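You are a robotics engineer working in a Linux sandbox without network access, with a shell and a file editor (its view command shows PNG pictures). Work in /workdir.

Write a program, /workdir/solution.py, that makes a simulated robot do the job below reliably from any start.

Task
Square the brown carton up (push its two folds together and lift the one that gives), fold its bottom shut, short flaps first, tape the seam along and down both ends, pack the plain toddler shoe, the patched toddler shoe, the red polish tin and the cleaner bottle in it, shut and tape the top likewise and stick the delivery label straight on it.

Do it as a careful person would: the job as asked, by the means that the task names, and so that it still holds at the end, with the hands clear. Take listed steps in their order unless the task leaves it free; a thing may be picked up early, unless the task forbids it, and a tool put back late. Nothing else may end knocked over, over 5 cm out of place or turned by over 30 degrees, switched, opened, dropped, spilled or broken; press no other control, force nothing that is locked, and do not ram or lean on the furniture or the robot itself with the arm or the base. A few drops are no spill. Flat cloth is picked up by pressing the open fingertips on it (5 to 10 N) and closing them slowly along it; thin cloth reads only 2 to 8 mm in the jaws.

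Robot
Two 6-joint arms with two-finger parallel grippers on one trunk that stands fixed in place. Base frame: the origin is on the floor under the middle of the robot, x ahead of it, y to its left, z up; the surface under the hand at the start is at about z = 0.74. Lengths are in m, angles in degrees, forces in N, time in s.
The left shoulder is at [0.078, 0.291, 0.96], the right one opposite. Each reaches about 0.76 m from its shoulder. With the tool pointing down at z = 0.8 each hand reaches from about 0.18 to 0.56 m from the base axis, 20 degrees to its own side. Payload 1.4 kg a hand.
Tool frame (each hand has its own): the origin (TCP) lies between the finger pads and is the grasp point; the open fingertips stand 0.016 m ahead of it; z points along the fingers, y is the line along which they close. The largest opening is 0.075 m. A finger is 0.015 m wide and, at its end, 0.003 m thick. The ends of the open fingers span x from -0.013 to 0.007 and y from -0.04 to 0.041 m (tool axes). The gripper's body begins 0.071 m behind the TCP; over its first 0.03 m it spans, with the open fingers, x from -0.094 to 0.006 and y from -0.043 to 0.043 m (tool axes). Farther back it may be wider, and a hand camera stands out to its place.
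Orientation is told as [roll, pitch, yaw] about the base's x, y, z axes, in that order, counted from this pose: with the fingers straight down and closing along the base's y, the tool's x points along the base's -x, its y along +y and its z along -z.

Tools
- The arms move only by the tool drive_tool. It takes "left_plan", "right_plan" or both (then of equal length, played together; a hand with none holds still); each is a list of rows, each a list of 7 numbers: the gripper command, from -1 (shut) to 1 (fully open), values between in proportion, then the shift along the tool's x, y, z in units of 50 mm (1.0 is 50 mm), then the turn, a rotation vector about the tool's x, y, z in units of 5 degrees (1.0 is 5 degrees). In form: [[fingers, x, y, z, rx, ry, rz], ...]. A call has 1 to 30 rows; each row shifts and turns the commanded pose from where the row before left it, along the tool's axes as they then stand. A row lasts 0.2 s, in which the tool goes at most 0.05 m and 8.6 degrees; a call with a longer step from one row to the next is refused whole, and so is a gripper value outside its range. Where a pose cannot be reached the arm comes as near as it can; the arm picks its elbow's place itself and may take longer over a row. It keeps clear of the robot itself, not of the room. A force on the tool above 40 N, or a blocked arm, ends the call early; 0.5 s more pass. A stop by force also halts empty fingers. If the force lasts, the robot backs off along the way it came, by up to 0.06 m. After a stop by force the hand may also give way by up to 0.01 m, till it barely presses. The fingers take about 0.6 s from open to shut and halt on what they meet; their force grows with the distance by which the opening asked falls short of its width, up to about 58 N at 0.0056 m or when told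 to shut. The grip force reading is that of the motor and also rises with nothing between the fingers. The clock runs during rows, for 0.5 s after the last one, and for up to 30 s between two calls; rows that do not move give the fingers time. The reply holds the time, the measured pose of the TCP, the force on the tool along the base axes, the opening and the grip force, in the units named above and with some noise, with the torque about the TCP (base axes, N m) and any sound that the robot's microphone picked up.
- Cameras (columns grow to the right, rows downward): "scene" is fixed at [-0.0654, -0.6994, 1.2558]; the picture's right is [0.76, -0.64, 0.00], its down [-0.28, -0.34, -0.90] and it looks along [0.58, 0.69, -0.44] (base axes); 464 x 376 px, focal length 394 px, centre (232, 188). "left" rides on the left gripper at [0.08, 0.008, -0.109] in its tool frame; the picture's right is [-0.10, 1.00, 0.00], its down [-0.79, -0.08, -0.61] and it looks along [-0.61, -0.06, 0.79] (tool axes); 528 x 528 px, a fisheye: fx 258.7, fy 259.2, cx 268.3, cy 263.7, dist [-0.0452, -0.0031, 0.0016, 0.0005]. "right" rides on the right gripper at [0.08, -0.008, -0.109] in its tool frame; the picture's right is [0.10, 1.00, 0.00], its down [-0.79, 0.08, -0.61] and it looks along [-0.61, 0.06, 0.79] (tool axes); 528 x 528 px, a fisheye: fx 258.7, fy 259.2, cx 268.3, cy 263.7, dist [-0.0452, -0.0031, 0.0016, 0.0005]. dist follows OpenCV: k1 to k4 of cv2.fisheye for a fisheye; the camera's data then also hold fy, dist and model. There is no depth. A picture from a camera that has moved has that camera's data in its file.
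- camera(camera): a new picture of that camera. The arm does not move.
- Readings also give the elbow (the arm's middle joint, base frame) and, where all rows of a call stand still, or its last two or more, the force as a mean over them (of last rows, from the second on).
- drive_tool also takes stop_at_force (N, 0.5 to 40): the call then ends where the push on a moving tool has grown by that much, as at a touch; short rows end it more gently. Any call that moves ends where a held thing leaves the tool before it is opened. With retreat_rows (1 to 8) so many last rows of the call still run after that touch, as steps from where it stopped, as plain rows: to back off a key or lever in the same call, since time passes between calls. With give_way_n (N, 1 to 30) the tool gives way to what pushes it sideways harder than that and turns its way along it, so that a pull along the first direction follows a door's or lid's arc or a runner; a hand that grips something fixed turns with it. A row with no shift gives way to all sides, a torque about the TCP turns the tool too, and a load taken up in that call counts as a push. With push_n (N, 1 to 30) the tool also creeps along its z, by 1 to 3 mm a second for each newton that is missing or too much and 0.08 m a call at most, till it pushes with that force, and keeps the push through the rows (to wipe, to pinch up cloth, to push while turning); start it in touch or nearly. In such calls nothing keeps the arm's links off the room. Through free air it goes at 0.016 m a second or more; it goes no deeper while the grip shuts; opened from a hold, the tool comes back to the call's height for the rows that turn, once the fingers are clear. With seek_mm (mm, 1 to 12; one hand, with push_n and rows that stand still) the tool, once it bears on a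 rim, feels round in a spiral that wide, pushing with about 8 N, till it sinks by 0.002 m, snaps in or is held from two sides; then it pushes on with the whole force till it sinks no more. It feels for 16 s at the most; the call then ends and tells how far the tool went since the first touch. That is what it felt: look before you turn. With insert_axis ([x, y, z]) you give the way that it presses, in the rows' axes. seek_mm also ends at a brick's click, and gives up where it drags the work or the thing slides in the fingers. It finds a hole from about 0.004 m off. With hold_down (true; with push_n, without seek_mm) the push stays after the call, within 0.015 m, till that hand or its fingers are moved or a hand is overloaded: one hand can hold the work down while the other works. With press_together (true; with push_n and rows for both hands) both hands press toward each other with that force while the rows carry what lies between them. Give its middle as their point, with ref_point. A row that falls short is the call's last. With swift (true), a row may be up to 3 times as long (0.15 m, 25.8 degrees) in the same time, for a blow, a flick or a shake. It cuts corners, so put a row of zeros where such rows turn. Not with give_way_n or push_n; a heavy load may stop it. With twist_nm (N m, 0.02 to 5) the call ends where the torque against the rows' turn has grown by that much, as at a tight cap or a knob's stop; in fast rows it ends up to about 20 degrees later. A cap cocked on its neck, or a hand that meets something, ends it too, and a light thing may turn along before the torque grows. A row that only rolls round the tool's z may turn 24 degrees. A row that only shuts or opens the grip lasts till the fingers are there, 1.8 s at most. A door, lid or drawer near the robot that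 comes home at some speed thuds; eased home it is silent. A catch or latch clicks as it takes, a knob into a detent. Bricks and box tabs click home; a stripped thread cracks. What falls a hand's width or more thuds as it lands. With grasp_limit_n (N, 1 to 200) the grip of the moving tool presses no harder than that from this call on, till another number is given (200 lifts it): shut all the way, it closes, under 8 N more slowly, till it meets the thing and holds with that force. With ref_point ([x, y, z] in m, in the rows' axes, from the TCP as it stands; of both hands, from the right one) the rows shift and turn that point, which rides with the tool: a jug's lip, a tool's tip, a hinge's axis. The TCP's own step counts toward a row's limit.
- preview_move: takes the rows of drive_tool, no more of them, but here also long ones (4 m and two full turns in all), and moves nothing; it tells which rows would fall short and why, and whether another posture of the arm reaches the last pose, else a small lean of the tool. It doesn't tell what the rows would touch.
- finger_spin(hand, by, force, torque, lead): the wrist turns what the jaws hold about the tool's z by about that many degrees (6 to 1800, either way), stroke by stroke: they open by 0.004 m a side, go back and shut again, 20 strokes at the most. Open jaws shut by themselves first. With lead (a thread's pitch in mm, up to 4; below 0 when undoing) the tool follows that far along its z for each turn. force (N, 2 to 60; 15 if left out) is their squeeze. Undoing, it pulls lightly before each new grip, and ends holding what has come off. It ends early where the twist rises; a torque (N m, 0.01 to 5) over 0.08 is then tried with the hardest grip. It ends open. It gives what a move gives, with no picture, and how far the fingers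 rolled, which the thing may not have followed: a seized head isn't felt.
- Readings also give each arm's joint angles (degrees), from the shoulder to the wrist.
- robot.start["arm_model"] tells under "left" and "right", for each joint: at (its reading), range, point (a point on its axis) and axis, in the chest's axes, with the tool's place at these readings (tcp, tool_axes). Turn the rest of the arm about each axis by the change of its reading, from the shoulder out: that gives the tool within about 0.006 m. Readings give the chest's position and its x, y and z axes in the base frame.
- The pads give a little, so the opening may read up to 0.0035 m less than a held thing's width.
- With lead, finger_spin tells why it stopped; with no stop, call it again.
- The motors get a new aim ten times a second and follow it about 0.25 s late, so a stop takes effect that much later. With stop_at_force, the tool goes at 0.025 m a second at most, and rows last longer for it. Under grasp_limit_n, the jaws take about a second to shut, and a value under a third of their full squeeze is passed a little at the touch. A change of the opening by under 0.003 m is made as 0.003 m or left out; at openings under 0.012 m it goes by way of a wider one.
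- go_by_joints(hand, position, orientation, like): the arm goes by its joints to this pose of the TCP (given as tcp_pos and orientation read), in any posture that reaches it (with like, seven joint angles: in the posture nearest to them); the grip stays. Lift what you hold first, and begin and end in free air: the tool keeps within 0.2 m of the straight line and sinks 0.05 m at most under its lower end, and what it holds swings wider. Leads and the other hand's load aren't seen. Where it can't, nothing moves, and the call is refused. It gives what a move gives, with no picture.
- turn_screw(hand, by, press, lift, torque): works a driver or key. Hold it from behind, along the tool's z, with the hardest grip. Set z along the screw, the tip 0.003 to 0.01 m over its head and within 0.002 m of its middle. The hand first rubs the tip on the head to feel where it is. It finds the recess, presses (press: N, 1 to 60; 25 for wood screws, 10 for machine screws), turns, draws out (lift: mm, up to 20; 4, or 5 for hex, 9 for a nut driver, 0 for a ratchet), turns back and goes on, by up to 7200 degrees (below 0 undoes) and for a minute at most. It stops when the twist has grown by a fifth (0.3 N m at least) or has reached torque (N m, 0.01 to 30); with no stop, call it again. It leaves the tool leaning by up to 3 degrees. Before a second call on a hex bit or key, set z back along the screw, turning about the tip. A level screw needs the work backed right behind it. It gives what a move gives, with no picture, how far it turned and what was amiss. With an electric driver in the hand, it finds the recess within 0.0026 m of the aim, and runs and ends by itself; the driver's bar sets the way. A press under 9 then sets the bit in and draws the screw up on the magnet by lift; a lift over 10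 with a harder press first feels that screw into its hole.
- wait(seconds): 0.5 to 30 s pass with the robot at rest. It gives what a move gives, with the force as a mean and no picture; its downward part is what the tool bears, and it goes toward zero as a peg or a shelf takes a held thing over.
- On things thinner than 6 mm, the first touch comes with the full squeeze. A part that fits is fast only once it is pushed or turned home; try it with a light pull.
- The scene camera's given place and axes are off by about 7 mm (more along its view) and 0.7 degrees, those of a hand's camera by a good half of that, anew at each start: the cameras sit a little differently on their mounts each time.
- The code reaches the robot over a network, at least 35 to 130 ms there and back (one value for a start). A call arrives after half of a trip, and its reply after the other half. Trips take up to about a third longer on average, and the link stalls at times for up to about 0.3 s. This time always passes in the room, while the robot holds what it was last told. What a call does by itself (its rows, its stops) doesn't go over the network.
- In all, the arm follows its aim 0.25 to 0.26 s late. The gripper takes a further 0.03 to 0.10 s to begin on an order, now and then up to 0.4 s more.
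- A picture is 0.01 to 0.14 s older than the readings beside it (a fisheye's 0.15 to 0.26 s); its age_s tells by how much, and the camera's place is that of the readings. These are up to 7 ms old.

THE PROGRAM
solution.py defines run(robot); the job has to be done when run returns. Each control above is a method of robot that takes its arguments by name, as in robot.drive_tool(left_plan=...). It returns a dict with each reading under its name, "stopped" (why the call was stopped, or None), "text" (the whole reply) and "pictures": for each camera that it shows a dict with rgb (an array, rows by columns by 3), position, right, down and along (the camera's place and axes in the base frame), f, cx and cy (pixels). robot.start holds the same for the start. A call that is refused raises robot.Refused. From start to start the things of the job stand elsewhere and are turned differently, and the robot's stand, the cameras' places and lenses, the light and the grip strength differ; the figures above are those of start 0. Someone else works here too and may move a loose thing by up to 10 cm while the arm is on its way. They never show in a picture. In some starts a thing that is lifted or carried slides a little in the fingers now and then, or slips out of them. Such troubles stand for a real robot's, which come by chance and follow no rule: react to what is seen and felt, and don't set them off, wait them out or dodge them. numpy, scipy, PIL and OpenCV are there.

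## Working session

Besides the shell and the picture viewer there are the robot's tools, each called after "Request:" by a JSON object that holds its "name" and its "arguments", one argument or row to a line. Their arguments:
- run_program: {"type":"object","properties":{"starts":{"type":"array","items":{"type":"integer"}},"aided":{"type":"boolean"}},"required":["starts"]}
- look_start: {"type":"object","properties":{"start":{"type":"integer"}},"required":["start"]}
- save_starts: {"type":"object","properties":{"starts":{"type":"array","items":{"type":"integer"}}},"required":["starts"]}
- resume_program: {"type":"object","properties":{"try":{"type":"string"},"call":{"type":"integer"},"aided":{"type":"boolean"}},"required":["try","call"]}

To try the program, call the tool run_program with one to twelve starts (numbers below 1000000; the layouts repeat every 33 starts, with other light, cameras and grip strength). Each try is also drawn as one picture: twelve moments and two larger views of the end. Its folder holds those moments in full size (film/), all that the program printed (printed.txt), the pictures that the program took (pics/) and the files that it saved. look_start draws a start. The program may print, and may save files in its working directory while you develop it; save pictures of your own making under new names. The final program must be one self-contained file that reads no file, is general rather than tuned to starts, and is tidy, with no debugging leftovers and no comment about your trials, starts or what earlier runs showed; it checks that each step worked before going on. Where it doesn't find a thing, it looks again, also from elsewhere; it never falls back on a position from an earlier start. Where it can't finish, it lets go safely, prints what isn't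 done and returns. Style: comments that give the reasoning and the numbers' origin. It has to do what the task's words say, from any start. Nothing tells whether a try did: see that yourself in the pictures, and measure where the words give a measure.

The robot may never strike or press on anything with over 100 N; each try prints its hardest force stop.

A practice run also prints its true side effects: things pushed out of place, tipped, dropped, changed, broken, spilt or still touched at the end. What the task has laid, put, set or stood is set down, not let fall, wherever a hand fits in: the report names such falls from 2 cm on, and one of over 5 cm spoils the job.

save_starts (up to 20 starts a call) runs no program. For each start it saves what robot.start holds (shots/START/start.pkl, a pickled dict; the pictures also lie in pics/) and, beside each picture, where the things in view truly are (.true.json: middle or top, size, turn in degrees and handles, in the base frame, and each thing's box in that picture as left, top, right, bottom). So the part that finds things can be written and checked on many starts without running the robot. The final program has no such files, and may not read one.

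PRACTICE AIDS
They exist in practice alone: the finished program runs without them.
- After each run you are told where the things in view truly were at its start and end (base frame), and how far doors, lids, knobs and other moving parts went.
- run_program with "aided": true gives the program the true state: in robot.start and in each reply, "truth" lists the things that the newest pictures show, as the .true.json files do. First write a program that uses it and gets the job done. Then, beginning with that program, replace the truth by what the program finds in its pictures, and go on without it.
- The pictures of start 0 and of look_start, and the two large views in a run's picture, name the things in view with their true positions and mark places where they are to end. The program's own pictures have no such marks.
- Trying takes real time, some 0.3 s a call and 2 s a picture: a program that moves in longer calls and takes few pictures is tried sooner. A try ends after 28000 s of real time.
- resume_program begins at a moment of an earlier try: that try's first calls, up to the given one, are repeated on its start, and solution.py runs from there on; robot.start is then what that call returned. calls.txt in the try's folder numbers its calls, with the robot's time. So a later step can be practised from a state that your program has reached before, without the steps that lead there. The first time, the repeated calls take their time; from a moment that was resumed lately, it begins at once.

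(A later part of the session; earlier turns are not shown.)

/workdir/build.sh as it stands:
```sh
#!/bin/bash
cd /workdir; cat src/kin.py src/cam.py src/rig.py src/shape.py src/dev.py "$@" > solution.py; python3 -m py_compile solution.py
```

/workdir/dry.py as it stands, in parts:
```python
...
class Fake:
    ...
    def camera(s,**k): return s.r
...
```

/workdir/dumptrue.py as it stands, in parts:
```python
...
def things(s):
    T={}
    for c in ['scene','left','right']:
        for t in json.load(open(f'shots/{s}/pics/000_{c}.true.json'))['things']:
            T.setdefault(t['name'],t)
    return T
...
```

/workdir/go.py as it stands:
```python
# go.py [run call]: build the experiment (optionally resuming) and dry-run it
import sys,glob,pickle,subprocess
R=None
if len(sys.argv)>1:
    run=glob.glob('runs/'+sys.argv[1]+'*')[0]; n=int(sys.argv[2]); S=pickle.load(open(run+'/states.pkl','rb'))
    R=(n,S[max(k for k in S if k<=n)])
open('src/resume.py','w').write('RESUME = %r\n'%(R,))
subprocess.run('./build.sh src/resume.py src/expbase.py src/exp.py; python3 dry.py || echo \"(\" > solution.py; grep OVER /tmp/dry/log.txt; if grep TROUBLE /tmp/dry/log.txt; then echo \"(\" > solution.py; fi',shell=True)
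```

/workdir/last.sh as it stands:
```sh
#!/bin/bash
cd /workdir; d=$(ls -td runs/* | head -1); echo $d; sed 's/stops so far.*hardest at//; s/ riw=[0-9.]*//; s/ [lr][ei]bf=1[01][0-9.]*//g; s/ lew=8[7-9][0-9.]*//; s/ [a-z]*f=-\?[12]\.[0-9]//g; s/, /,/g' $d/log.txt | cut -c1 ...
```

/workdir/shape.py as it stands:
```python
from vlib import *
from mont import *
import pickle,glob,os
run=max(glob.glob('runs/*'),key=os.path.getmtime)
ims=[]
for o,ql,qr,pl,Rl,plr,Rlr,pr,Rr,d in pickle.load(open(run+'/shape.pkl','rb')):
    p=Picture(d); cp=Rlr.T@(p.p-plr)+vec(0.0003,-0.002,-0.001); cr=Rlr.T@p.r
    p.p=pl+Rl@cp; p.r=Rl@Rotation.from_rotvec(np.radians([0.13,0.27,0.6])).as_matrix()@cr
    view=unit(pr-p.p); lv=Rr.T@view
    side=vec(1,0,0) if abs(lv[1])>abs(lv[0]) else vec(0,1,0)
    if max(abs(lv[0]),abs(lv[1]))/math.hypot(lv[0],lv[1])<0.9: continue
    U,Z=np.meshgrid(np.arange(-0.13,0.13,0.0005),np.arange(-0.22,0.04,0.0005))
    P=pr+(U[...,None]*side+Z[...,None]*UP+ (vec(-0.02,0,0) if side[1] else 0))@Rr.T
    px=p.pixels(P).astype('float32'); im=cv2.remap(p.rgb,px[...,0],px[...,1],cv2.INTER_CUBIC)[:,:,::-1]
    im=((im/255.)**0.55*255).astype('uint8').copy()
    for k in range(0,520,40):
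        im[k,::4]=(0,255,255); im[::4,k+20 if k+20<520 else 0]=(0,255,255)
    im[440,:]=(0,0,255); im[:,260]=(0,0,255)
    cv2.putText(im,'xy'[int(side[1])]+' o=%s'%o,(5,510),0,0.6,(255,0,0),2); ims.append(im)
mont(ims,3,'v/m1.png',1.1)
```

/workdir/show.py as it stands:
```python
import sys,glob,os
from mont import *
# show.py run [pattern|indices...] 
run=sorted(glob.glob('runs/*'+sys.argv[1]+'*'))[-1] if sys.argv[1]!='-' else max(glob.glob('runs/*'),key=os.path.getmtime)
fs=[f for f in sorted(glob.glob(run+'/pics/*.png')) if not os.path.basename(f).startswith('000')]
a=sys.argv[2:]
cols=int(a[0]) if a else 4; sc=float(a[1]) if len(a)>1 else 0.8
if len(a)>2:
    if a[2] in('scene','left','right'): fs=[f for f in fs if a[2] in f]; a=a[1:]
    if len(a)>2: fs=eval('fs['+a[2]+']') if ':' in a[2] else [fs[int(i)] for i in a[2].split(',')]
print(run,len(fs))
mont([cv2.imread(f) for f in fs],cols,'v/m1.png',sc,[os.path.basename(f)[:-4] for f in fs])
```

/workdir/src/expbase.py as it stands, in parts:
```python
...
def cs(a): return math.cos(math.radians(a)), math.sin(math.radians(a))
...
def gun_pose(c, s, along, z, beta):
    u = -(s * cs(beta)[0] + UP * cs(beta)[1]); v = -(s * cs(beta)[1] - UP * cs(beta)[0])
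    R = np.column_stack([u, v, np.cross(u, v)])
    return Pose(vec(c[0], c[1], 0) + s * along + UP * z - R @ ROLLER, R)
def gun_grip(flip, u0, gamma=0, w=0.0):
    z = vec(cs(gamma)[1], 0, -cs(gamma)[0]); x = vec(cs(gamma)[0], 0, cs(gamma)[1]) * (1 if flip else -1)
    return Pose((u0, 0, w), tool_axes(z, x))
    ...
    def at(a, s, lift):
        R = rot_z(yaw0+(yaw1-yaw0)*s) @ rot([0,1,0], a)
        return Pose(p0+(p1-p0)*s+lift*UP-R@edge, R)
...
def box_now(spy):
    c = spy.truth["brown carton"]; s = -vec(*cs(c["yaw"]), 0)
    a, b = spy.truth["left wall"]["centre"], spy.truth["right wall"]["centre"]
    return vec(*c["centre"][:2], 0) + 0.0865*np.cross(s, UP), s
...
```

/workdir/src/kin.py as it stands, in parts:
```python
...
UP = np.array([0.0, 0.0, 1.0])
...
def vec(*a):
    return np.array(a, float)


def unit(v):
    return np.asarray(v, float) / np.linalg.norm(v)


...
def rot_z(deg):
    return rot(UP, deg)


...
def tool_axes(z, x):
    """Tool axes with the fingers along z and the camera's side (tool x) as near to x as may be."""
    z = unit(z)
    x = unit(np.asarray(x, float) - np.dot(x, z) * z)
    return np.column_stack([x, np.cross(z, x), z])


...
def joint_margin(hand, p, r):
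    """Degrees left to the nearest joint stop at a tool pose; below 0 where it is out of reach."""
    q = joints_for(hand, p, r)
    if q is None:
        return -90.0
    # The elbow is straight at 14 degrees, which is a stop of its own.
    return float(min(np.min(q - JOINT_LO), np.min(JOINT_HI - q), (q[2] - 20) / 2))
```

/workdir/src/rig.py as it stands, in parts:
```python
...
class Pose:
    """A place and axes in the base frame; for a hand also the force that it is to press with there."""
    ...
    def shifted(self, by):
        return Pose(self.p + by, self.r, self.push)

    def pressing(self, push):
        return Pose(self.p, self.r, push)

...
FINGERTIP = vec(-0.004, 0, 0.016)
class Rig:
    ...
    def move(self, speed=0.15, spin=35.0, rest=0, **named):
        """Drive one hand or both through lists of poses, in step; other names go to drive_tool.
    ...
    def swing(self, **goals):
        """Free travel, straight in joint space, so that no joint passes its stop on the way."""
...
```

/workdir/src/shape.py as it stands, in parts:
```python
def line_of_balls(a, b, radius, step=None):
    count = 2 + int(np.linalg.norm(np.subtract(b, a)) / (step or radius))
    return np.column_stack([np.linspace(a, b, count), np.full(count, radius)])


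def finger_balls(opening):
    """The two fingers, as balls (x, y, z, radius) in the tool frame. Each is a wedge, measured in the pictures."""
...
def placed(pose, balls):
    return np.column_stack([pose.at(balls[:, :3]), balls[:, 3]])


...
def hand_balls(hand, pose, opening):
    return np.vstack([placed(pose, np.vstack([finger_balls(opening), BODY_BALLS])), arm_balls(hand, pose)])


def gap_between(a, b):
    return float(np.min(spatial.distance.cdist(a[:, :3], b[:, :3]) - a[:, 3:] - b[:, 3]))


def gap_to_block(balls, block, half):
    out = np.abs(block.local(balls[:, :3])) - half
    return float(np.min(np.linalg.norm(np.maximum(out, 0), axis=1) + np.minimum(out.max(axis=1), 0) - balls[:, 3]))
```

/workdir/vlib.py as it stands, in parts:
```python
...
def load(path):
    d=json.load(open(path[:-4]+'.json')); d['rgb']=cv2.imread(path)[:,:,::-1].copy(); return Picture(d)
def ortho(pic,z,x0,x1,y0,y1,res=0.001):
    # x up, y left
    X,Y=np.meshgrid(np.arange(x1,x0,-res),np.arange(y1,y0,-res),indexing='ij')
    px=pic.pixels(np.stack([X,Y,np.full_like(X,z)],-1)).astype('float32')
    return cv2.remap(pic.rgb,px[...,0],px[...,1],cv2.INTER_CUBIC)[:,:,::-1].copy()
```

```bash
cd /workdir; F="tail -n 70" W=130 ./last.sh 3 0.9 left -4: | grep -v gap | sed 's/babf=90.[0-9] frbf=90.[0-9]//'
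```

```text
runs/043_start0
#191 t418 R[0.333,0.04,1.128] F[0,-4,0] o22 e[0,-5,0]   C[0.32,-0.182,0.881] y-73 t90
    [ 0.105  0.012 52.   ] [[1 7]] roller [112.   1.  11.]
#192 t421 L[0.289,0.119,0.892] F[3,-3,-2] o0 e[3,0,0]   C[0.32,-0.182,0.881] y-73 t90
#193 t423 R[0.324,0.07,1.113] F[0,-3,-5] o22 e[-2,-2,-8]   C[0.321,-0.182,0.881] y-73 t90
    [ 0.125  0.012 48.   ] [[0 5]] roller [132.   4.   3.]
#194 t424 R[0.318,0.087,1.103] F[1,-1,-5] o22 e[-1,-2,-7]   C[0.321,-0.182,0.881] y-73 t90
    [ 0.138  0.004 46.   ] [[0 4]] roller [144.   4.  -4.]
#195 t426 R[0.318,0.09,1.089] F[1,-1,-3] o22 e[-1,-2,-6]   C[0.321,-0.182,0.881] y-73 t90
    [ 0.138 -0.01  45.   ] [[0 3]] roller [143.   3. -15.]
#196 cam scene   C[0.321,-0.182,0.881] y-73 t90
#197 cam left   C[0.321,-0.182,0.881] y-73 t90
#198 t427 R[0.322,0.078,1.083] F[-1,3,-6] o22 e[-1,-1,-6]   C[0.321,-0.182,0.881] y-73 t90
    [ 0.128 -0.014 45.   ] [[-1  3]] roller [126.   5. -17.]
#199 t428 R[0.323,0.072,1.072] F[0,4,-4] o22 e[-2,0,-7]   C[0.322,-0.189,0.881] y-72 t90
    [ 0.12  -0.025 45.   ] [[-1  3]] roller [119.   6. -28.]
#200 t430 R[0.324,0.065,1.059] F[0,1,-2] o22 e[-2,-2,-5]   C[0.323,-0.196,0.881] y-72 t90
    [ 0.115 -0.04  45.   ] [[-1  3]] roller [112.   6. -42.]
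#201 t431 R[0.326,0.061,1.043] F[-1,-1,-3] o22 e[-2,-2,-5]   C[0.325,-0.201,0.881] y-71 t90
    [ 0.11  -0.055 45.   ] [[-1  3]] roller [108.   6. -57.]
#202 cam scene   C[0.325,-0.201,0.881] y-71 t90
#203 cam left   C[0.325,-0.201,0.881] y-71 t90
#204 t433 R[0.333,0.042,1.056] F[1,3,-5] o22 e[-2,0,-6] heard: snap   C[0.325,-0.204,0.881] y-71 t90
    [ 0.11  -0.055 52.   ] [[-1  3]] roller [108.   5. -57.]
#205 t434 R[0.34,0.02,1.066] F[1,2,-6] o22 e[-2,-1,-7]   C[0.328,-0.213,0.881] y-70 t90
    [ 0.11  -0.055 59.   ] [[-1  3]] roller [104.   6. -57.]
#206 t436 R[0.346,-0.004,1.073] F[0,4,-5] o22 e[-2,-1,-7]   C[0.332,-0.224,0.881] y-70 t90
    [ 0.11  -0.055 66.   ] [[-1  3]] roller [102.   6. -58.]
#207 cam left   C[0.332,-0.224,0.881] y-70 t90
#208 t438 R[0.336,0.031,1.072] F[-1,-4,-4] o22 e[-2,-4,-9]   C[0.332,-0.224,0.881] y-70 t90
    [ 0.125 -0.055 60.   ] [[0 0]] roller [122.   3. -54.]
#209 t440 R[0.333,0.045,1.071] F[0,-2,-4] o22 e[0,-4,-9]   C[0.332,-0.224,0.881] y-70 t90
    [ 0.14  -0.055 60.   ] [[0 0]] roller [137.   2. -55.]
#210 t441 R[0.327,0.066,1.071] F[0,-2,-5] o22 e[0,-2,-9]   C[0.332,-0.224,0.881] y-70 t90
    [ 0.16  -0.055 60.   ] [[0 0]] roller [158.   0. -55.]
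#211 t443 R[0.32,0.084,1.073] F[0,-5,-4] o22 e[-1,-3,-6]   C[0.332,-0.224,0.881] y-70 t90
    [ 0.18  -0.055 60.   ] [[0 0]] roller [179.   1. -53.]
#212 cam scene   C[0.332,-0.224,0.881] y-70 t90
#213 cam left   C[0.332,-0.224,0.881] y-70 t90
runs/043_start0 4
```

View /workdir/v/m1.png

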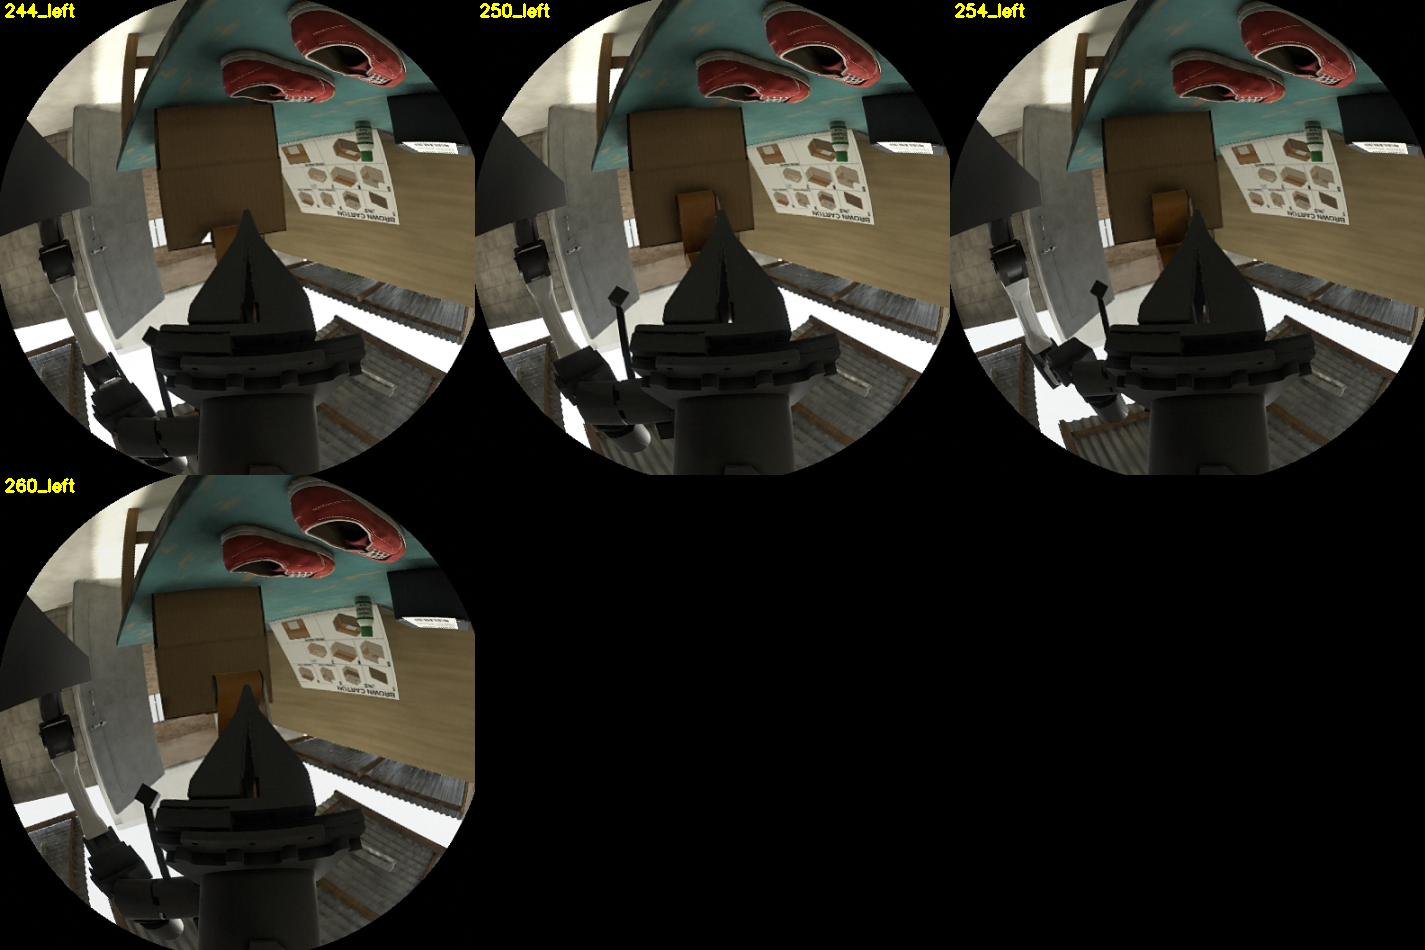

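```bash
cd /workdir; ls runs/043_start0/film | tr '\n' ' '; python3 - <<'EOF'
import cv2,glob,numpy as np
fs=sorted(glob.glob('runs/043_start0/pics/*_scene.png'))[-3:]
ims=[cv2.resize(cv2.imread(f)[90:220,130:260],None,fx=3.6,fy=3.6,interpolation=cv2.INTER_CUBIC) for f in fs]
f=sorted(glob.glob('runs/043_start0/pics/*_left.png'))[-1]
im=cv2.imread(f)[160:290,190:320]; im=np.clip((im/255.)**0.6*255,0,255).astype(np.uint8)
ims.append(cv2.resize(im,None,fx=3.6,fy=3.6,interpolation=cv2.INTER_CUBIC))
cv2.imwrite('v/m1.png',np.hstack(ims))
EOF
```

```text
00_379s.png 01_400s.png 02_400s.png 03_421s.png 04_421s.png 05_426s.png 06_426s.png 07_431s.png 08_431s.png 09_443s.png 10_443s.png 11_443s.png 
```

View /workdir/v/m1.png

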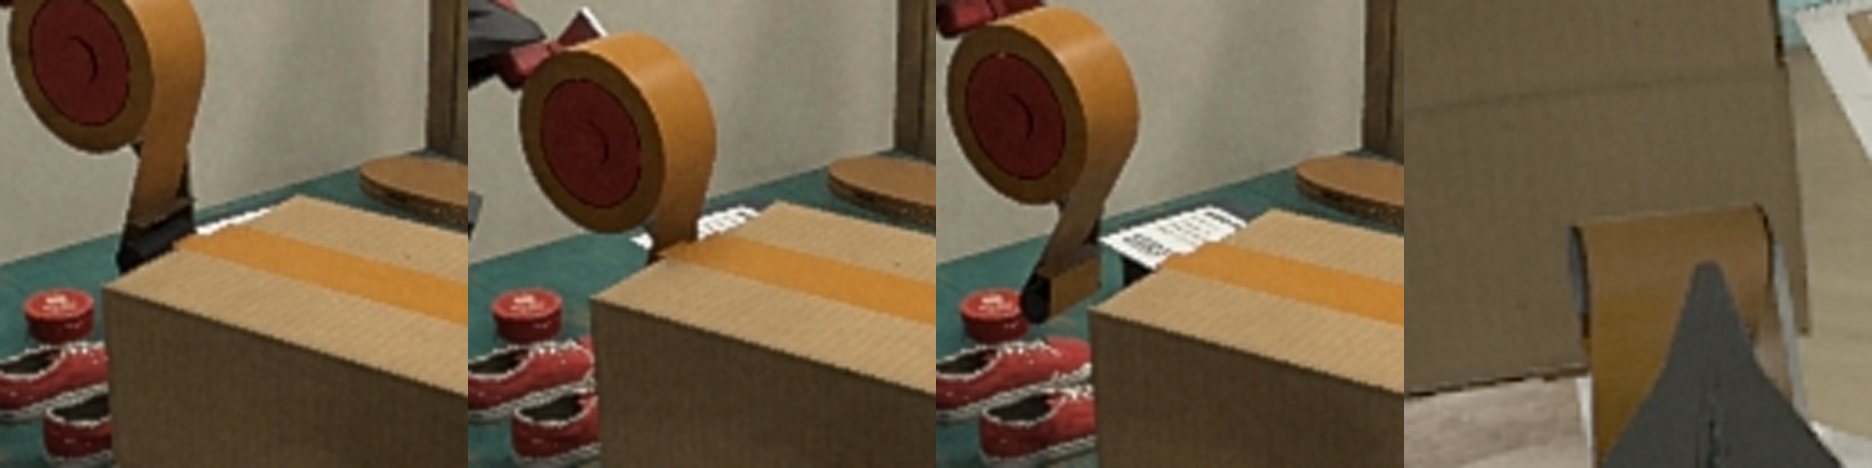

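```bash
cd /workdir; cat > src/exp.py <<'EOF'
def exp(spy, rig):
    c, s = box_now(spy); top = 0.939; r = 0.0125; f = np.cross(UP, s)
    g = gun_grip(1, 0.035, w=0.0); d = vec(0.0073,0.002,0.0112)
    def T(al, z, beta, push=(0,0)): return (gun_pose(c, s, al, top+z, beta) @ g).shifted(-d).pressing(push[0]*s-push[1]*UP)
    rig.move(right=[T(0.21,0.04,60), T(0.0,0.05,70), T(-0.15,0.05,90)])
    p = c+0.30*s+0.03*f+0.97*UP; R = tool_axes(-s*cs(65)[0]-UP*cs(65)[1], -s)
    rig.swing(left=Pose(p-0.08*s-0.06*UP, R)); spy.camera(camera="left"); spy.camera(camera="scene")
EOF
python3 go.py 043 213
```

```text
dry ok 1
OVER 7.2
TROUBLE the left hand cannot reach [0.298 0.007 0.914] [ 40.1219  -0.9497 133.2284  18.2836  77.2242 132.4114]
```

```bash
cd /workdir; sed -i '/p = c+0.30/d; s/    rig.swing(left=Pose(p-0.08.*R)); spy.camera/    spy.camera/' src/exp.py; python3 go.py 043 213
```

```text
dry ok 1
```

Request:
{"name": "resume_program", "arguments": {
  "try": "runs/043_start0",
  "call": 213
}}

```text
start 0: the program ran to its end; ended at 447 s after 3 calls; force stops 0; side effects: parcel gun is still touched; picture: runs/044_start0/film.png
truly, at the start (base frame, m): plain toddler shoe middle [0.385, 0.166, 0.761], turned -88.0 degrees; brown carton inside top [0.426, -0.129, 0.828], turned -95.0 degrees; patched toddler shoe middle [0.385, 0.074, 0.761], turned -91.0 degrees; red polish tin middle [0.431, 0.267, 0.752], turned 167.0 degrees; cleaner bottle middle [0.687, 0.007, 0.784], turned 69.0 degrees; delivery label middle [0.565, 0.185, 0.815], turned -90.0 degrees; brown carton left bottom flap middle [0.384, -0.089, 0.749], turned to 0.0 degrees (shut 90.0, open 0.0); brown carton front bottom flap middle [0.377, -0.124, 0.742],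 turned to 0.0 degrees (shut 90.0, open 0.0); brown carton left wall middle [0.479, -0.098, 0.749], turned to 2.0 degrees (shut 90.0, open 0.0); brown carton back bottom flap middle [0.361, -0.293, 0.752], turned to 0.0 degrees (shut 90.0, open 0.0); brown carton right bottom flap middle [0.362, -0.328, 0.745], turned to -0.0 degrees (shut 90.0, open 0.0); label feeder middle [0.591, 0.185, 0.777], turned -90.0 degrees; brown carton back wall middle [0.459, -0.302, 0.752], turned to 178.0 degrees (shut 90.0, open 0.0); brown carton left top flap middle [0.573, -0.107, 0.749], turned to 0.0 degrees (shut 90.0, open 0.0); brown carton right wall middle [0.456, -0.337, 0.745], turned to 2.0 degrees (shut 90.0, open 0.0); brown carton front top flap middle [0.574, -0.142, 0.742], turned to 0.0 degrees (shut 90.0, open 0.0)
truly, at the end (base frame, m): brown carton middle [0.332, -0.224, 0.881], turned -70.0 degrees; plain toddler shoe middle [0.385, 0.166, 0.761], turned -88.0 degrees; brown carton inside top [0.413, -0.194, 0.931], turned -70.0 degrees; patched toddler shoe middle [0.385, 0.074, 0.761], turned -91.0 degrees; red polish tin middle [0.431, 0.267, 0.752], turned 167.0 degrees; cleaner bottle middle [0.687, 0.007, 0.784], turned 69.0 degrees; delivery label middle [0.565, 0.185, 0.815], turned -90.0 degrees; red tape gun middle [0.48, -0.387, 1.126], turned 2.0 degrees; brown carton left wall middle [0.373, -0.083, 0.881], turned to 87.6 degrees (shut 90.0, open 0.0); brown carton left top flap middle [0.373, -0.084, 0.787], turned to 1.2 degrees (shut 90.0, open 0.0); brown carton right bottom flap middle [0.443, -0.272, 0.921], turned to 105.9 degrees (shut 90.0, open 0.0); brown carton right wall middle [0.456, -0.312, 0.881], turned to 87.6 degrees (shut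 90.0, open 0.0); brown carton back bottom flap middle [0.456, -0.186, 0.937], turned to 90.5 degrees (shut 90.0, open 0.0); brown carton front bottom flap middle [0.372, -0.209, 0.937], turned to 90.6 degrees (shut 90.0, open 0.0); label feeder middle [0.591, 0.185, 0.777], turned -90.0 degrees; brown carton back wall middle [0.497, -0.171, 0.881], turned to 92.4 degrees (shut 90.0, open 0.0)
truly, parts that move: brown carton left bottom flap turns from 90 (shut) to 0 (open) degrees: 0 at the start, 0 to 106.1 on the way, 106 at the end; brown carton front bottom flap turns from 90 (shut) to 0 (open) degrees: 0 at the start, 0 to 90.6 on the way, 90.6 at the end; brown carton left wall turns from 90 (shut) to 0 (open) degrees: 2 at the start, 2 to 87.6 on the way, 87.6 at the end; brown carton back bottom flap turns from 90 (shut) to 0 (open) degrees: 0 at the start, 0 to 90.6 on the way, 90.5 at the end; brown carton right bottom flap turns from 90 (shut) to 0 (open) degrees: -0 at the start, -0 to 105.9 on the way, 105.9 at the end; brown carton back wall turns from 90 (shut) to 0 (open) degrees: 178 at the start, 92.4 to 178 on the way, 92.4 at the end; brown carton left top flap turns from 90 (shut) to 0 (open) degrees: 0 at the start, 0 to 1.2 on the way, 1.2 at the end; brown carton right wall turns from 90 (shut) to 0 (open) degrees: 2 at the start, 2 to 87.6 on the way, 87.6 at the end
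```

```bash
cd /workdir; python3 - <<'EOF'
import cv2,glob,numpy as np
r=sorted(glob.glob('runs/*'))[-1]; print(r)
f=sorted(glob.glob(r+'/pics/*_left.png'))[-1]
im=cv2.imread(f)[100:290,150:340]; im=np.clip((im/255.)**0.6*255,0,255).astype(np.uint8)
cv2.imwrite('v/m1.png',cv2.resize(im,None,fx=3,fy=3,interpolation=cv2.INTER_CUBIC))
EOF
```

```text
runs/044_start0
```

View /workdir/v/m1.png

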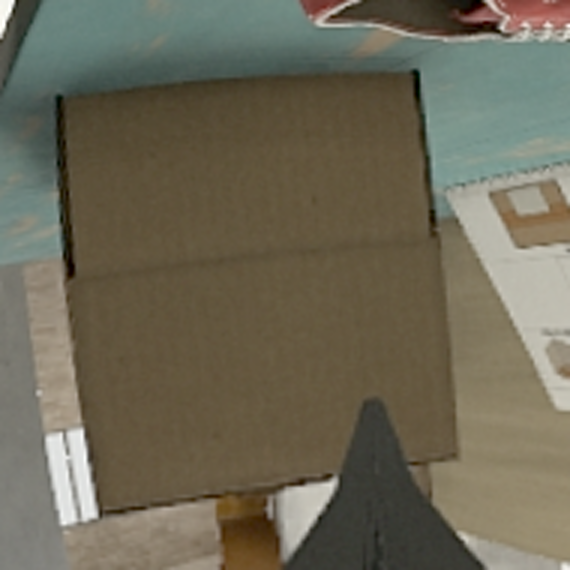

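```bash
cd /workdir
cat src/kin.py | sed -n '1,119p'; cat src/shape.py; cat reach.py
```

```text
import math
import numpy as np
import cv2
from scipy import ndimage, optimize, spatial
from scipy.spatial.transform import Rotation

UP = np.array([0.0, 0.0, 1.0])
TABLE_Z = 0.74
HANDS = ("left", "right")
SIDE = {"left": 1.0, "right": -1.0}
FINGERS_DOWN = np.diag([-1.0, 1.0, -1.0])  # the tool's axes at orientation [0, 0, 0]


def vec(*a):
    return np.array(a, float)


def unit(v):
    return np.asarray(v, float) / np.linalg.norm(v)


def rot(axis, deg):
    return Rotation.from_rotvec(unit(axis) * math.radians(deg)).as_matrix()


def rot_z(deg):
    return rot(UP, deg)


def wrap(deg):
    return (deg + 180.0) % 360.0 - 180.0


def heading(v):
    return math.degrees(math.atan2(v[1], v[0]))


def turn_between(r0, r1):
    """Rotation vector in degrees, in r0's axes, that takes r0 to r1."""
    return np.degrees(Rotation.from_matrix(r0.T @ r1).as_rotvec())


def from_rpy(rpy):
    return Rotation.from_euler("xyz", rpy, degrees=True).as_matrix() @ FINGERS_DOWN


def to_rpy(r):
    return Rotation.from_matrix(r @ FINGERS_DOWN).as_euler("xyz", degrees=True)


def tool_axes(z, x):
    """Tool axes with the fingers along z and the camera's side (tool x) as near to x as may be."""
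    z = unit(z)
    x = unit(np.asarray(x, float) - np.dot(x, z) * z)
    return np.column_stack([x, np.cross(z, x), z])


# Link lengths and joint ranges, read off robot.start["arm_model"].
SHOULDER_Z, SHOULDER_R, UPPER_ARM = 0.96, 0.02, 0.264
FOREARM = (0.245, 0.06)
WRIST_LINK, HAND_LENGTH, TCP_OFFSET = 0.074, 0.1663, 0.044
JOINT_LO = vec(-148, -88, 2, -88, 2, -118)
JOINT_HI = vec(173, 118, 175, 88, 178, 118)


def arm_base(hand):
    return vec(0.06, 0.3 * SIDE[hand], SHOULDER_Z)


def arm_frames(hand, q):
    """Points along the arm (shoulder, elbow, wrist pitch, wrist, TCP) and the tool's axes."""
    s, y = SIDE[hand], vec(0, 1, 0)
    r = rot_z(-s * q[0])
    shoulder = arm_base(hand) + r @ vec(SHOULDER_R, 0, 0)
    r = r @ rot(y, q[1])
    elbow = shoulder + r @ vec(0, 0, UPPER_ARM)
    r = r @ rot(y, q[2] - 90)
    pitch = elbow + r @ vec(FOREARM[0], 0, FOREARM[1])
    r = r @ rot(y, q[3])
    wrist = pitch + r @ vec(WRIST_LINK, 0, 0)
    r = r @ rot_z(s * (q[4] - 90)) @ rot(vec(1, 0, 0), -s * q[5])
    tcp = wrist + r @ vec(HAND_LENGTH, 0, -TCP_OFFSET)
    return [shoulder, elbow, pitch, wrist, tcp], r @ np.array([[0, 0, 1.0], [0, 1, 0], [-1, 0, 0]])


def joints_for(hand, p, r):
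    """Joint angles for a tool pose (elbow up, reaching forward), or None beyond the arm's length."""
    s = SIDE[hand]
    w = p - HAND_LENGTH * r[:, 2] - TCP_OFFSET * r[:, 0] - arm_base(hand)
    yaw = math.atan2(w[1], w[0])
    c, n = math.cos(yaw), math.sin(yaw)
    local = np.array([[c, n, 0], [-n, c, 0], [0, 0, 1.0]]) @ r
    z = local[:, 2]
    pitch = math.atan2(-z[2], z[0])
    if pitch < -math.pi / 2:
        pitch += 2 * math.pi
    swing = math.asin(max(-1.0, min(1.0, z[1])))
    out = math.hypot(w[0], w[1]) - SHOULDER_R - WRIST_LINK * math.cos(pitch)
    high = w[2] + WRIST_LINK * math.sin(pitch)
    span, fore = math.hypot(out, high), math.hypot(*FOREARM)
    bend = (span ** 2 - UPPER_ARM ** 2 - fore ** 2) / (2 * UPPER_ARM * fore)
    if abs(bend) >= 1:
        return None
    bend = math.acos(bend)
    q2 = math.atan2(out, high) - math.atan2(fore * math.sin(bend), UPPER_ARM + fore * math.cos(bend))
    q3 = bend + math.atan2(FOREARM[1], FOREARM[0])
    q4 = (pitch - q2 - q3 + 1.5 * math.pi) % (2 * math.pi) - math.pi
    below = vec(-math.sin(pitch), 0, -math.cos(pitch))
    roll = math.atan2(np.dot(np.cross(below, local[:, 0]), z), np.dot(below, local[:, 0]))
    return np.degrees([-s * yaw, q2, q3, q4, math.pi / 2 + s * swing, -s * roll])


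def joint_margin(hand, p, r):
    """Degrees left to the nearest joint stop at a tool pose; below 0 where it is out of reach."""
    q = joints_for(hand, p, r)
    if q is None:
        return -90.0
    # The elbow is straight at 14 degrees, which is a stop of its own.
    return float(min(np.min(q - JOINT_LO), np.min(JOINT_HI - q), (q[2] - 20) / 2))


def line_of_balls(a, b, radius, step=None):
    count = 2 + int(np.linalg.norm(np.subtract(b, a)) / (step or radius))
    return np.column_stack([np.linspace(a, b, count), np.full(count, radius)])


def finger_balls(opening):
    """The two fingers, as balls (x, y, z, radius) in the tool frame. Each is a wedge, measured in the pictures."""
    balls = []
    for z, back, front, thick in ((0.0145, -0.007, 0.0, 0.003), (0.007, -0.014, 0.001, 0.0045), (0.0, -0.021, 0.002, 0.006),
                                  (-0.01, -0.031, 0.004, 0.008), (-0.02, -0.041, 0.005, 0.011),
                                  (-0.03, -0.051, 0.006, 0.015), (-0.04, -0.062, 0.008, 0.02), (-0.053, -0.09, 0.01, 0.026)):
        for side in (-1, 1):
            y = side * (opening + thick) / 2
            balls.append(line_of_balls((back + thick / 2, y, z), (front - thick / 2, y, z), thick / 2, 0.012))
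    return np.vstack(balls)


BODY_BALLS = np.vstack([line_of_balls((-0.088, y, -0.078), (-0.002, y, -0.078), 0.014, 0.018) for y in (-0.033, -0.011, 0.011, 0.033)]
                       + [line_of_balls((-0.044, 0, -0.11), (-0.044, 0, -0.175), 0.03, 0.02),  # the gripper's motor
                          line_of_balls((-0.01, 0, -0.11), (0.07, 0, -0.12), 0.008, 0.015), [[0.08, 0, -0.12, 0.02]]])  # camera


def placed(pose, balls):
    return np.column_stack([pose.at(balls[:, :3]), balls[:, 3]])


def arm_balls(hand, pose):
    """Upper arm, forearm and wrist at a tool pose, in the base frame."""
    (shoulder, elbow, pitch, wrist, _), _ = arm_frames(hand, joints_for(hand, pose.p, pose.r))
    across = unit(np.cross(UP, elbow - arm_base(hand) + wrist - shoulder))
    above = np.cross(unit(wrist - pitch), across)
    return np.vstack([line_of_balls(shoulder, elbow, 0.04), line_of_balls(elbow, pitch, 0.04),
                      line_of_balls(pitch, wrist + 0.06 * above, 0.033), line_of_balls(wrist, wrist + 0.06 * above, 0.032)])


def hand_balls(hand, pose, opening):
    return np.vstack([placed(pose, np.vstack([finger_balls(opening), BODY_BALLS])), arm_balls(hand, pose)])


def gap_between(a, b):
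    return float(np.min(spatial.distance.cdist(a[:, :3], b[:, :3]) - a[:, 3:] - b[:, 3]))


def gap_to_block(balls, block, half):
    out = np.abs(block.local(balls[:, :3])) - half
    return float(np.min(np.linalg.norm(np.maximum(out, 0), axis=1) + np.minimum(out.max(axis=1), 0) - balls[:, 3]))
exec(open('/workdir/src/kin.py').read()); exec(open('/workdir/src/cam.py').read()); exec(open('/workdir/src/rig.py').read()); exec(open('/workdir/src/shape.py').read())
np.set_printoptions(precision=3, suppress=True, linewidth=200)
def cs(a): return math.cos(math.radians(a)), math.sin(math.radians(a))
```

```bash
cd /workdir; python3 - <<'EOF'
s=open('src/kin.py').read()
s=s.replace('''    return Rotation.from_rotvec(unit(axis) * math.radians(deg)).as_matrix()
''','''    x, y, z = unit(axis)
    c, s = cs(deg)
    k = 1 - c
    return np.array([[c + x * x * k, x * y * k - z * s, x * z * k + y * s],
                     [x * y * k + z * s, c + y * y * k, y * z * k - x * s],
                     [x * z * k - y * s, y * z * k + x * s, c + z * z * k]])
''').replace('''def unit(v):
    return np.asarray(v, float) / np.linalg.norm(v)
''','''def unit(v):
    v = np.asarray(v, float)
    return v / math.sqrt(v @ v)


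def cross(a, b):
    return vec(a[1] * b[2] - a[2] * b[1], a[2] * b[0] - a[0] * b[2], a[0] * b[1] - a[1] * b[0])


def cs(deg):
    return math.cos(math.radians(deg)), math.sin(math.radians(deg))
''').replace('np.cross(z, x)','cross(z, x)').replace('np.cross(below','cross(below')
open('src/kin.py','w').write(s)
s=open('src/shape.py').read().replace('np.cross(','cross(').replace("    return np.column_stack([np.linspace(a, b, count), np.full(count, radius)])","    balls = np.full((count, 4), radius)\n    balls[:, :3] = a + np.arange(count)[:, None] / (count - 1) * np.subtract(b, a)\n    return balls").replace("def finger_balls(opening):","@functools.lru_cache\ndef finger_balls(opening):")
open('src/shape.py','w').write(s)
s=open('src/kin.py').read().replace("import math\n","import functools\nimport math\n"); open('src/kin.py','w').write(s)
EOF
cat > o3.py <<'EOF'
import sys
exec(open('reach.py').read())
ROLLER = vec(0.235, -0.035, 0)
def gun_pose(c, s, along, z, beta):
    u = -(s * cs(beta)[0] + UP * cs(beta)[1]); v = -(s * cs(beta)[1] - UP * cs(beta)[0])
    R = np.column_stack([u, v, cross(u, v)])
    return Pose(vec(c[0], c[1], 0) + s * along + UP * z - R @ ROLLER, R)
def gun_grip(flip, u0, gamma=0, w=0.0):
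    z = vec(cs(gamma)[1], 0, -cs(gamma)[0]); x = vec(cs(gamma)[0], 0, cs(gamma)[1]) * (1 if flip else -1)
    return Pose((u0, 0, w), tool_axes(z, x))
GUN = np.vstack([line_of_balls((-0.055,0,0),(0.07,0,0),0.017), line_of_balls((0.07,0,0),(0.225,-0.03,0),0.03,0.02)]+[[[0.12+0.035*cs(a)[0],0.025+0.035*cs(a)[1],w,0.02]] for a in range(0,360,40) for w in (-0.012,0.012)])
def ev(x, c, hd, top, verbose=False, flip=1):
    sL,fL,ls,lf,roll,gam,b0,b1,b2,b3 = x
    s = vec(*cs(hd),0); f = cross(UP,s); c = vec(*c,0)
    z = unit(-UP+s*math.tan(math.radians(ls))+f*math.tan(math.radians(lf)))
    R = tool_axes(z, rot_z(roll)@s); P = Pose(c+sL*s+fL*f+top*UP-R@FINGERTIP, R)
    mL = joint_margin("left", P.p, P.r)
    if mL<-30: return -9
    LB = hand_balls("left", P, 0.0); block = Pose(c+(top+.74)/2*UP, rot_z(hd)); half = vec(.124,.089,(top-.74)/2)
    far = np.linalg.norm(LB[:,:3]-P.at(FINGERTIP),axis=1)>0.04
    gl = gap_to_block(LB[far], block, half)
    g = gun_grip(flip, 0.035, gam); ms=[]; gs=[]
    for al,dz,b in ((-.1365,-.055,b0),(-.1365,0.0,b0),(-.08,.0125,b1),(-0.02,.0125,(2*b1+b2)/3),(0.05,.0125,(b1+2*b2)/3),(.124,.0125,b2),(.1365,-.055,b3),(.1365,-.055,55)):
        G = gun_pose(c,s,al,top+dz,b); H = G@g; m = joint_margin("right",H.p,H.r); ms.append(m)
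        if m<-30: return -9
        RB = hand_balls("right",H,0.022)
        gs.append(min(gap_between(LB,RB), gap_between(LB,placed(G,GUN))+0.01))
    sc = min(mL/8, min(ms)/8, min(gs)/0.025, gl/0.012)
    if verbose: print(np.round(x,3), 'mL',round(mL),'mR',np.round(ms),'gaps',np.round(1000*np.array(gs)),'gl',round(gl*1000))
    return sc
B=[(-0.03,0.09),(-0.075,-0.06),(-60,60),(-60,60),(-180,180),(-15,35),(98,120),(50,110),(25,60),(20,42)]
if __name__=="__main__":
  top=float(sys.argv[1])
  for c,hd in eval(sys.argv[2]):
    r = optimize.differential_evolution(lambda x:-ev(x,c,hd,top),B,popsize=8,maxiter=45,seed=1,polish=False,tol=0)
    print(c,hd,round(-r.fun,2),end=' '); ev(r.x,c,hd,top,True); sys.stdout.flush()
EOF
time (python3 o3.py .939 "[((.40,-.15),105),((.40,-.15),120),((.40,-.15),135),((.44,-.10),120),((.44,-.10),135)]" > /tmp/a & python3 o3.py .939 "[((.40,-.05),120),((.40,-.05),135),((.44,-.2),120),((.44,-.2),135),((.44,-.1),150)]" > /tmp/b; wait); cat /tmp/a /tmp/b
```

```text
(0.4, -0.15) 105 0.76 [  0.089  -0.075 -57.672  38.972  32.333 -13.782 113.743  71.873  50.081  28.466] mL 19 mR [10. 27. 28. 30. 37. 33. 17. 16.] gaps [230. 225. 167. 113.  64.  40.  21.  19.] gl 10
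(0.4, -0.15) 120 1.76 [  0.089  -0.075 -43.753  40.187 -25.285   1.408 118.147  70.299  57.25   37.277] mL 26 mR [30. 30. 44. 41. 43. 45. 34. 39.] gaps [230. 225. 147.  95.  58.  55.  48.  44.] gl 22
(0.4, -0.15) 135 2.39 [  0.09   -0.075 -19.822  32.906 -11.4     8.801 104.227  87.649  41.43   32.427] mL 20 mR [24. 24. 38. 51. 43. 40. 31. 32.] gaps [214. 193. 136.  76.  60.  63.  74.  60.] gl 29
(0.44, -0.1) 120 1.3 [  0.087  -0.075 -56.532  49.646 -22.374  -6.571 103.273  93.198  57.968  24.455] mL 26 mR [33. 46. 49. 44. 45. 51. 24. 33.] gaps [226. 222. 169. 114.  66.  63.  38.  33.] gl 16
(0.44, -0.1) 135 2.26 [  0.088  -0.075 -26.902  32.237 -12.994  -2.151 110.928  74.597  56.41   41.068] mL 23 mR [31. 31. 50. 46. 42. 43. 33. 32.] gaps [227. 203. 127.  76.  58.  58.  57.  57.] gl 27
(0.4, -0.05) 120 1.02 [  0.09   -0.075 -52.257  37.055  29.886 -11.364 116.527  72.696  57.208  40.418] mL 34 mR [17. 31. 38. 39. 44. 41. 24. 25.] gaps [230. 225. 167. 114.  65.  48.  31.  25.] gl 13
(0.4, -0.05) 135 2.11 [  0.089  -0.075 -33.813  31.93  -16.977   7.318 107.976 100.437  59.352  41.953] mL 38 mR [36. 36. 43. 48. 50. 48. 39. 47.] gaps [228. 214. 161. 104.  54.  53.  54.  53.] gl 25
(0.44, -0.2) 120 1.79 [  0.09   -0.075 -44.203  35.609 -23.958  -3.725 115.528  90.17   46.508  27.401] mL 16 mR [29. 29. 42. 42. 36. 38. 20. 28.] gaps [230. 225. 170. 104.  48.  45.  51.  46.] gl 22
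(0.44, -0.2) 135 2.17 [  0.09   -0.075 -31.126  33.405 -18.004   6.061  98.696 109.141  57.786  21.599] mL 18 mR [21. 21. 21. 33. 49. 40. 18. 24.] gaps [226. 209. 160. 107.  56.  56.  72.  56.] gl 26
(0.44, -0.1) 150 2.39 [  0.085  -0.075 -19.845  33.005 -11.647   4.714 102.693  92.388  55.981  40.378] mL 29 mR [21. 21. 28. 39. 48. 40. 20. 25.] gaps [209. 189. 135.  81.  60.  62.  68.  60.] gl 29
real	0m33.477s
user	1m5.086s
sys	0m0.140s
```

```bash
cd /workdir; cat vlib.py; cat src/cam.py; cat dumptrue.py | head -20
```

```text
import json,cv2,numpy as np
exec(open('/workdir/src/kin.py').read()+open('/workdir/src/cam.py').read())
np.set_printoptions(precision=4,suppress=True,linewidth=170)
def load(path):
    d=json.load(open(path[:-4]+'.json')); d['rgb']=cv2.imread(path)[:,:,::-1].copy(); return Picture(d)
def ortho(pic,z,x0,x1,y0,y1,res=0.001):
    # x up, y left
    X,Y=np.meshgrid(np.arange(x1,x0,-res),np.arange(y1,y0,-res),indexing='ij')
    px=pic.pixels(np.stack([X,Y,np.full_like(X,z)],-1)).astype('float32')
    return cv2.remap(pic.rgb,px[...,0],px[...,1],cv2.INTER_CUBIC)[:,:,::-1].copy()


class Picture:
    """A picture with its camera's lens and pose: maps between pixels and places."""

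    def __init__(self, data):
        self.rgb = np.asarray(data["rgb"])
        self.p = np.array(data["position"], float)
        u, _, vt = np.linalg.svd(np.column_stack([data["right"], data["down"], data["along"]]))
        self.r = u @ vt
        self.f = vec(data["f"], data.get("fy", data["f"]))
        self.c = vec(data["cx"], data["cy"]) - 0.5
        self.k = np.array(data["dist"], float) if data.get("model") == "fisheye" else None

    def _bend(self, t):
        return t * (1 + sum(k * t ** (2 * i + 2) for i, k in enumerate(self.k)))

    def pixels(self, points):
        q = (np.asarray(points, float) - self.p) @ self.r
        if self.k is None:
            return q[..., :2] / np.maximum(q[..., 2:], 1e-6) * self.f + self.c
        out = np.maximum(np.linalg.norm(q[..., :2], axis=-1, keepdims=True), 1e-12)
        return q[..., :2] / out * self._bend(np.minimum(np.arctan2(out, q[..., 2:]), 1.6)) * self.f + self.c

    def rays(self, pixels):
        q = (np.asarray(pixels, float) - self.c) / self.f
        if self.k is None:
            d = np.concatenate([q, np.ones_like(q[..., :1])], axis=-1)
            return d / np.linalg.norm(d, axis=-1, keepdims=True) @ self.r.T
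        out = np.maximum(np.linalg.norm(q, axis=-1, keepdims=True), 1e-12)
        grid = np.linspace(0, 1.6, 400)
        t = np.interp(out, self._bend(grid), grid)
        return np.concatenate([q / out * np.sin(t), np.cos(t)], axis=-1) @ self.r.T

    def on_level(self, pixels, z):
        d = self.rays(pixels)
        return self.p + d * (z - self.p[2]) / np.minimum(d[..., 2:], -1e-3)
import json,sys,glob
def things(s):
    T={}
    for c in ['scene','left','right']:
        for t in json.load(open(f'shots/{s}/pics/000_{c}.true.json'))['things']:
            T.setdefault(t['name'],t)
    return T
if __name__=='__main__':
    for s in map(int,sys.argv[1:]):
        print('---',s)
        for n,t in sorted(things(s).items()):
            print(n,{k:v for k,v in t.items() if k not in('name','box')})
```

```bash
cd /workdir; cat > lay.py <<'EOF'
import sys
from vlib import *
from dumptrue import things
res=0.004; x0,x1,y0,y1=0.05,0.85,-0.75,0.45
tiles=[]
for s in range(33):
    T=things(s); acc=None
    ims=[]
    for c in ['scene','left','right']:
        p=load(f'shots/{s}/pics/000_{c}.png'); o=ortho(p,0.74,x0,x1,y0,y1,res); ims.append(o)
    hs=[cv2.cvtColor(o,cv2.COLOR_BGR2HSV) for o in ims]
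    teal=np.any([(h[...,0]>70)&(h[...,0]<105)&(h[...,1]>50) for h in hs],axis=0)
    teal=ndimage.binary_opening(teal,iterations=1)
    im=ims[0].copy()//3; im[teal]=(130,130,40)
    px=lambda p:(int((y1-p[1])/res),int((x1-p[0])/res))
    def rect(c,yaw,a,b,col):
        e=vec(*cs(yaw)); f=vec(-e[1],e[0]); c=np.array(c[:2]); cv2.polylines(im,[np.array([px(c+i*a/2*e+j*b/2*f) for i,j in((1,1),(1,-1),(-1,-1),(-1,1))])],True,col,1)
    for n,t in T.items():
        c=t.get('centre',t.get('top'))
        if n=='inside':
            e=vec(*cs(t['yaw'])); f=vec(-e[1],e[0]); rect(np.array(c[:2])+0.049*f+0.085*e,t['yaw'],.41,.281,(0,200,255))
        if 'shoe' in n: rect(c,t['yaw'],.055,.144,(0,0,255))
        if 'tin' in n: cv2.circle(im,px(c),7,(255,0,255),1)
        if 'bottle' in n: cv2.circle(im,px(c),5,(0,255,0),1)
        if 'label' in n and 'feeder' not in n: rect(c,t['yaw'],.076,.114,(255,255,255))
    for x in (0.2,0.4,0.6): cv2.line(im,px((x,y0)),px((x,y0+0.04)),(255,255,255),1)
    rect((0.43,-0.15),125,.248,.178,(255,255,0))
    cv2.putText(im,str(s),(3,14),0,0.5,(0,255,255),1); tiles.append(im[:200,:300])
while len(tiles)%6: tiles.append(tiles[0]*0)
cv2.imwrite('v/m1.png',np.vstack([np.hstack(tiles[i:i+6]) for i in range(0,len(tiles),6)]))
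EOF
python3 lay.py
```

```text
(no output)
```

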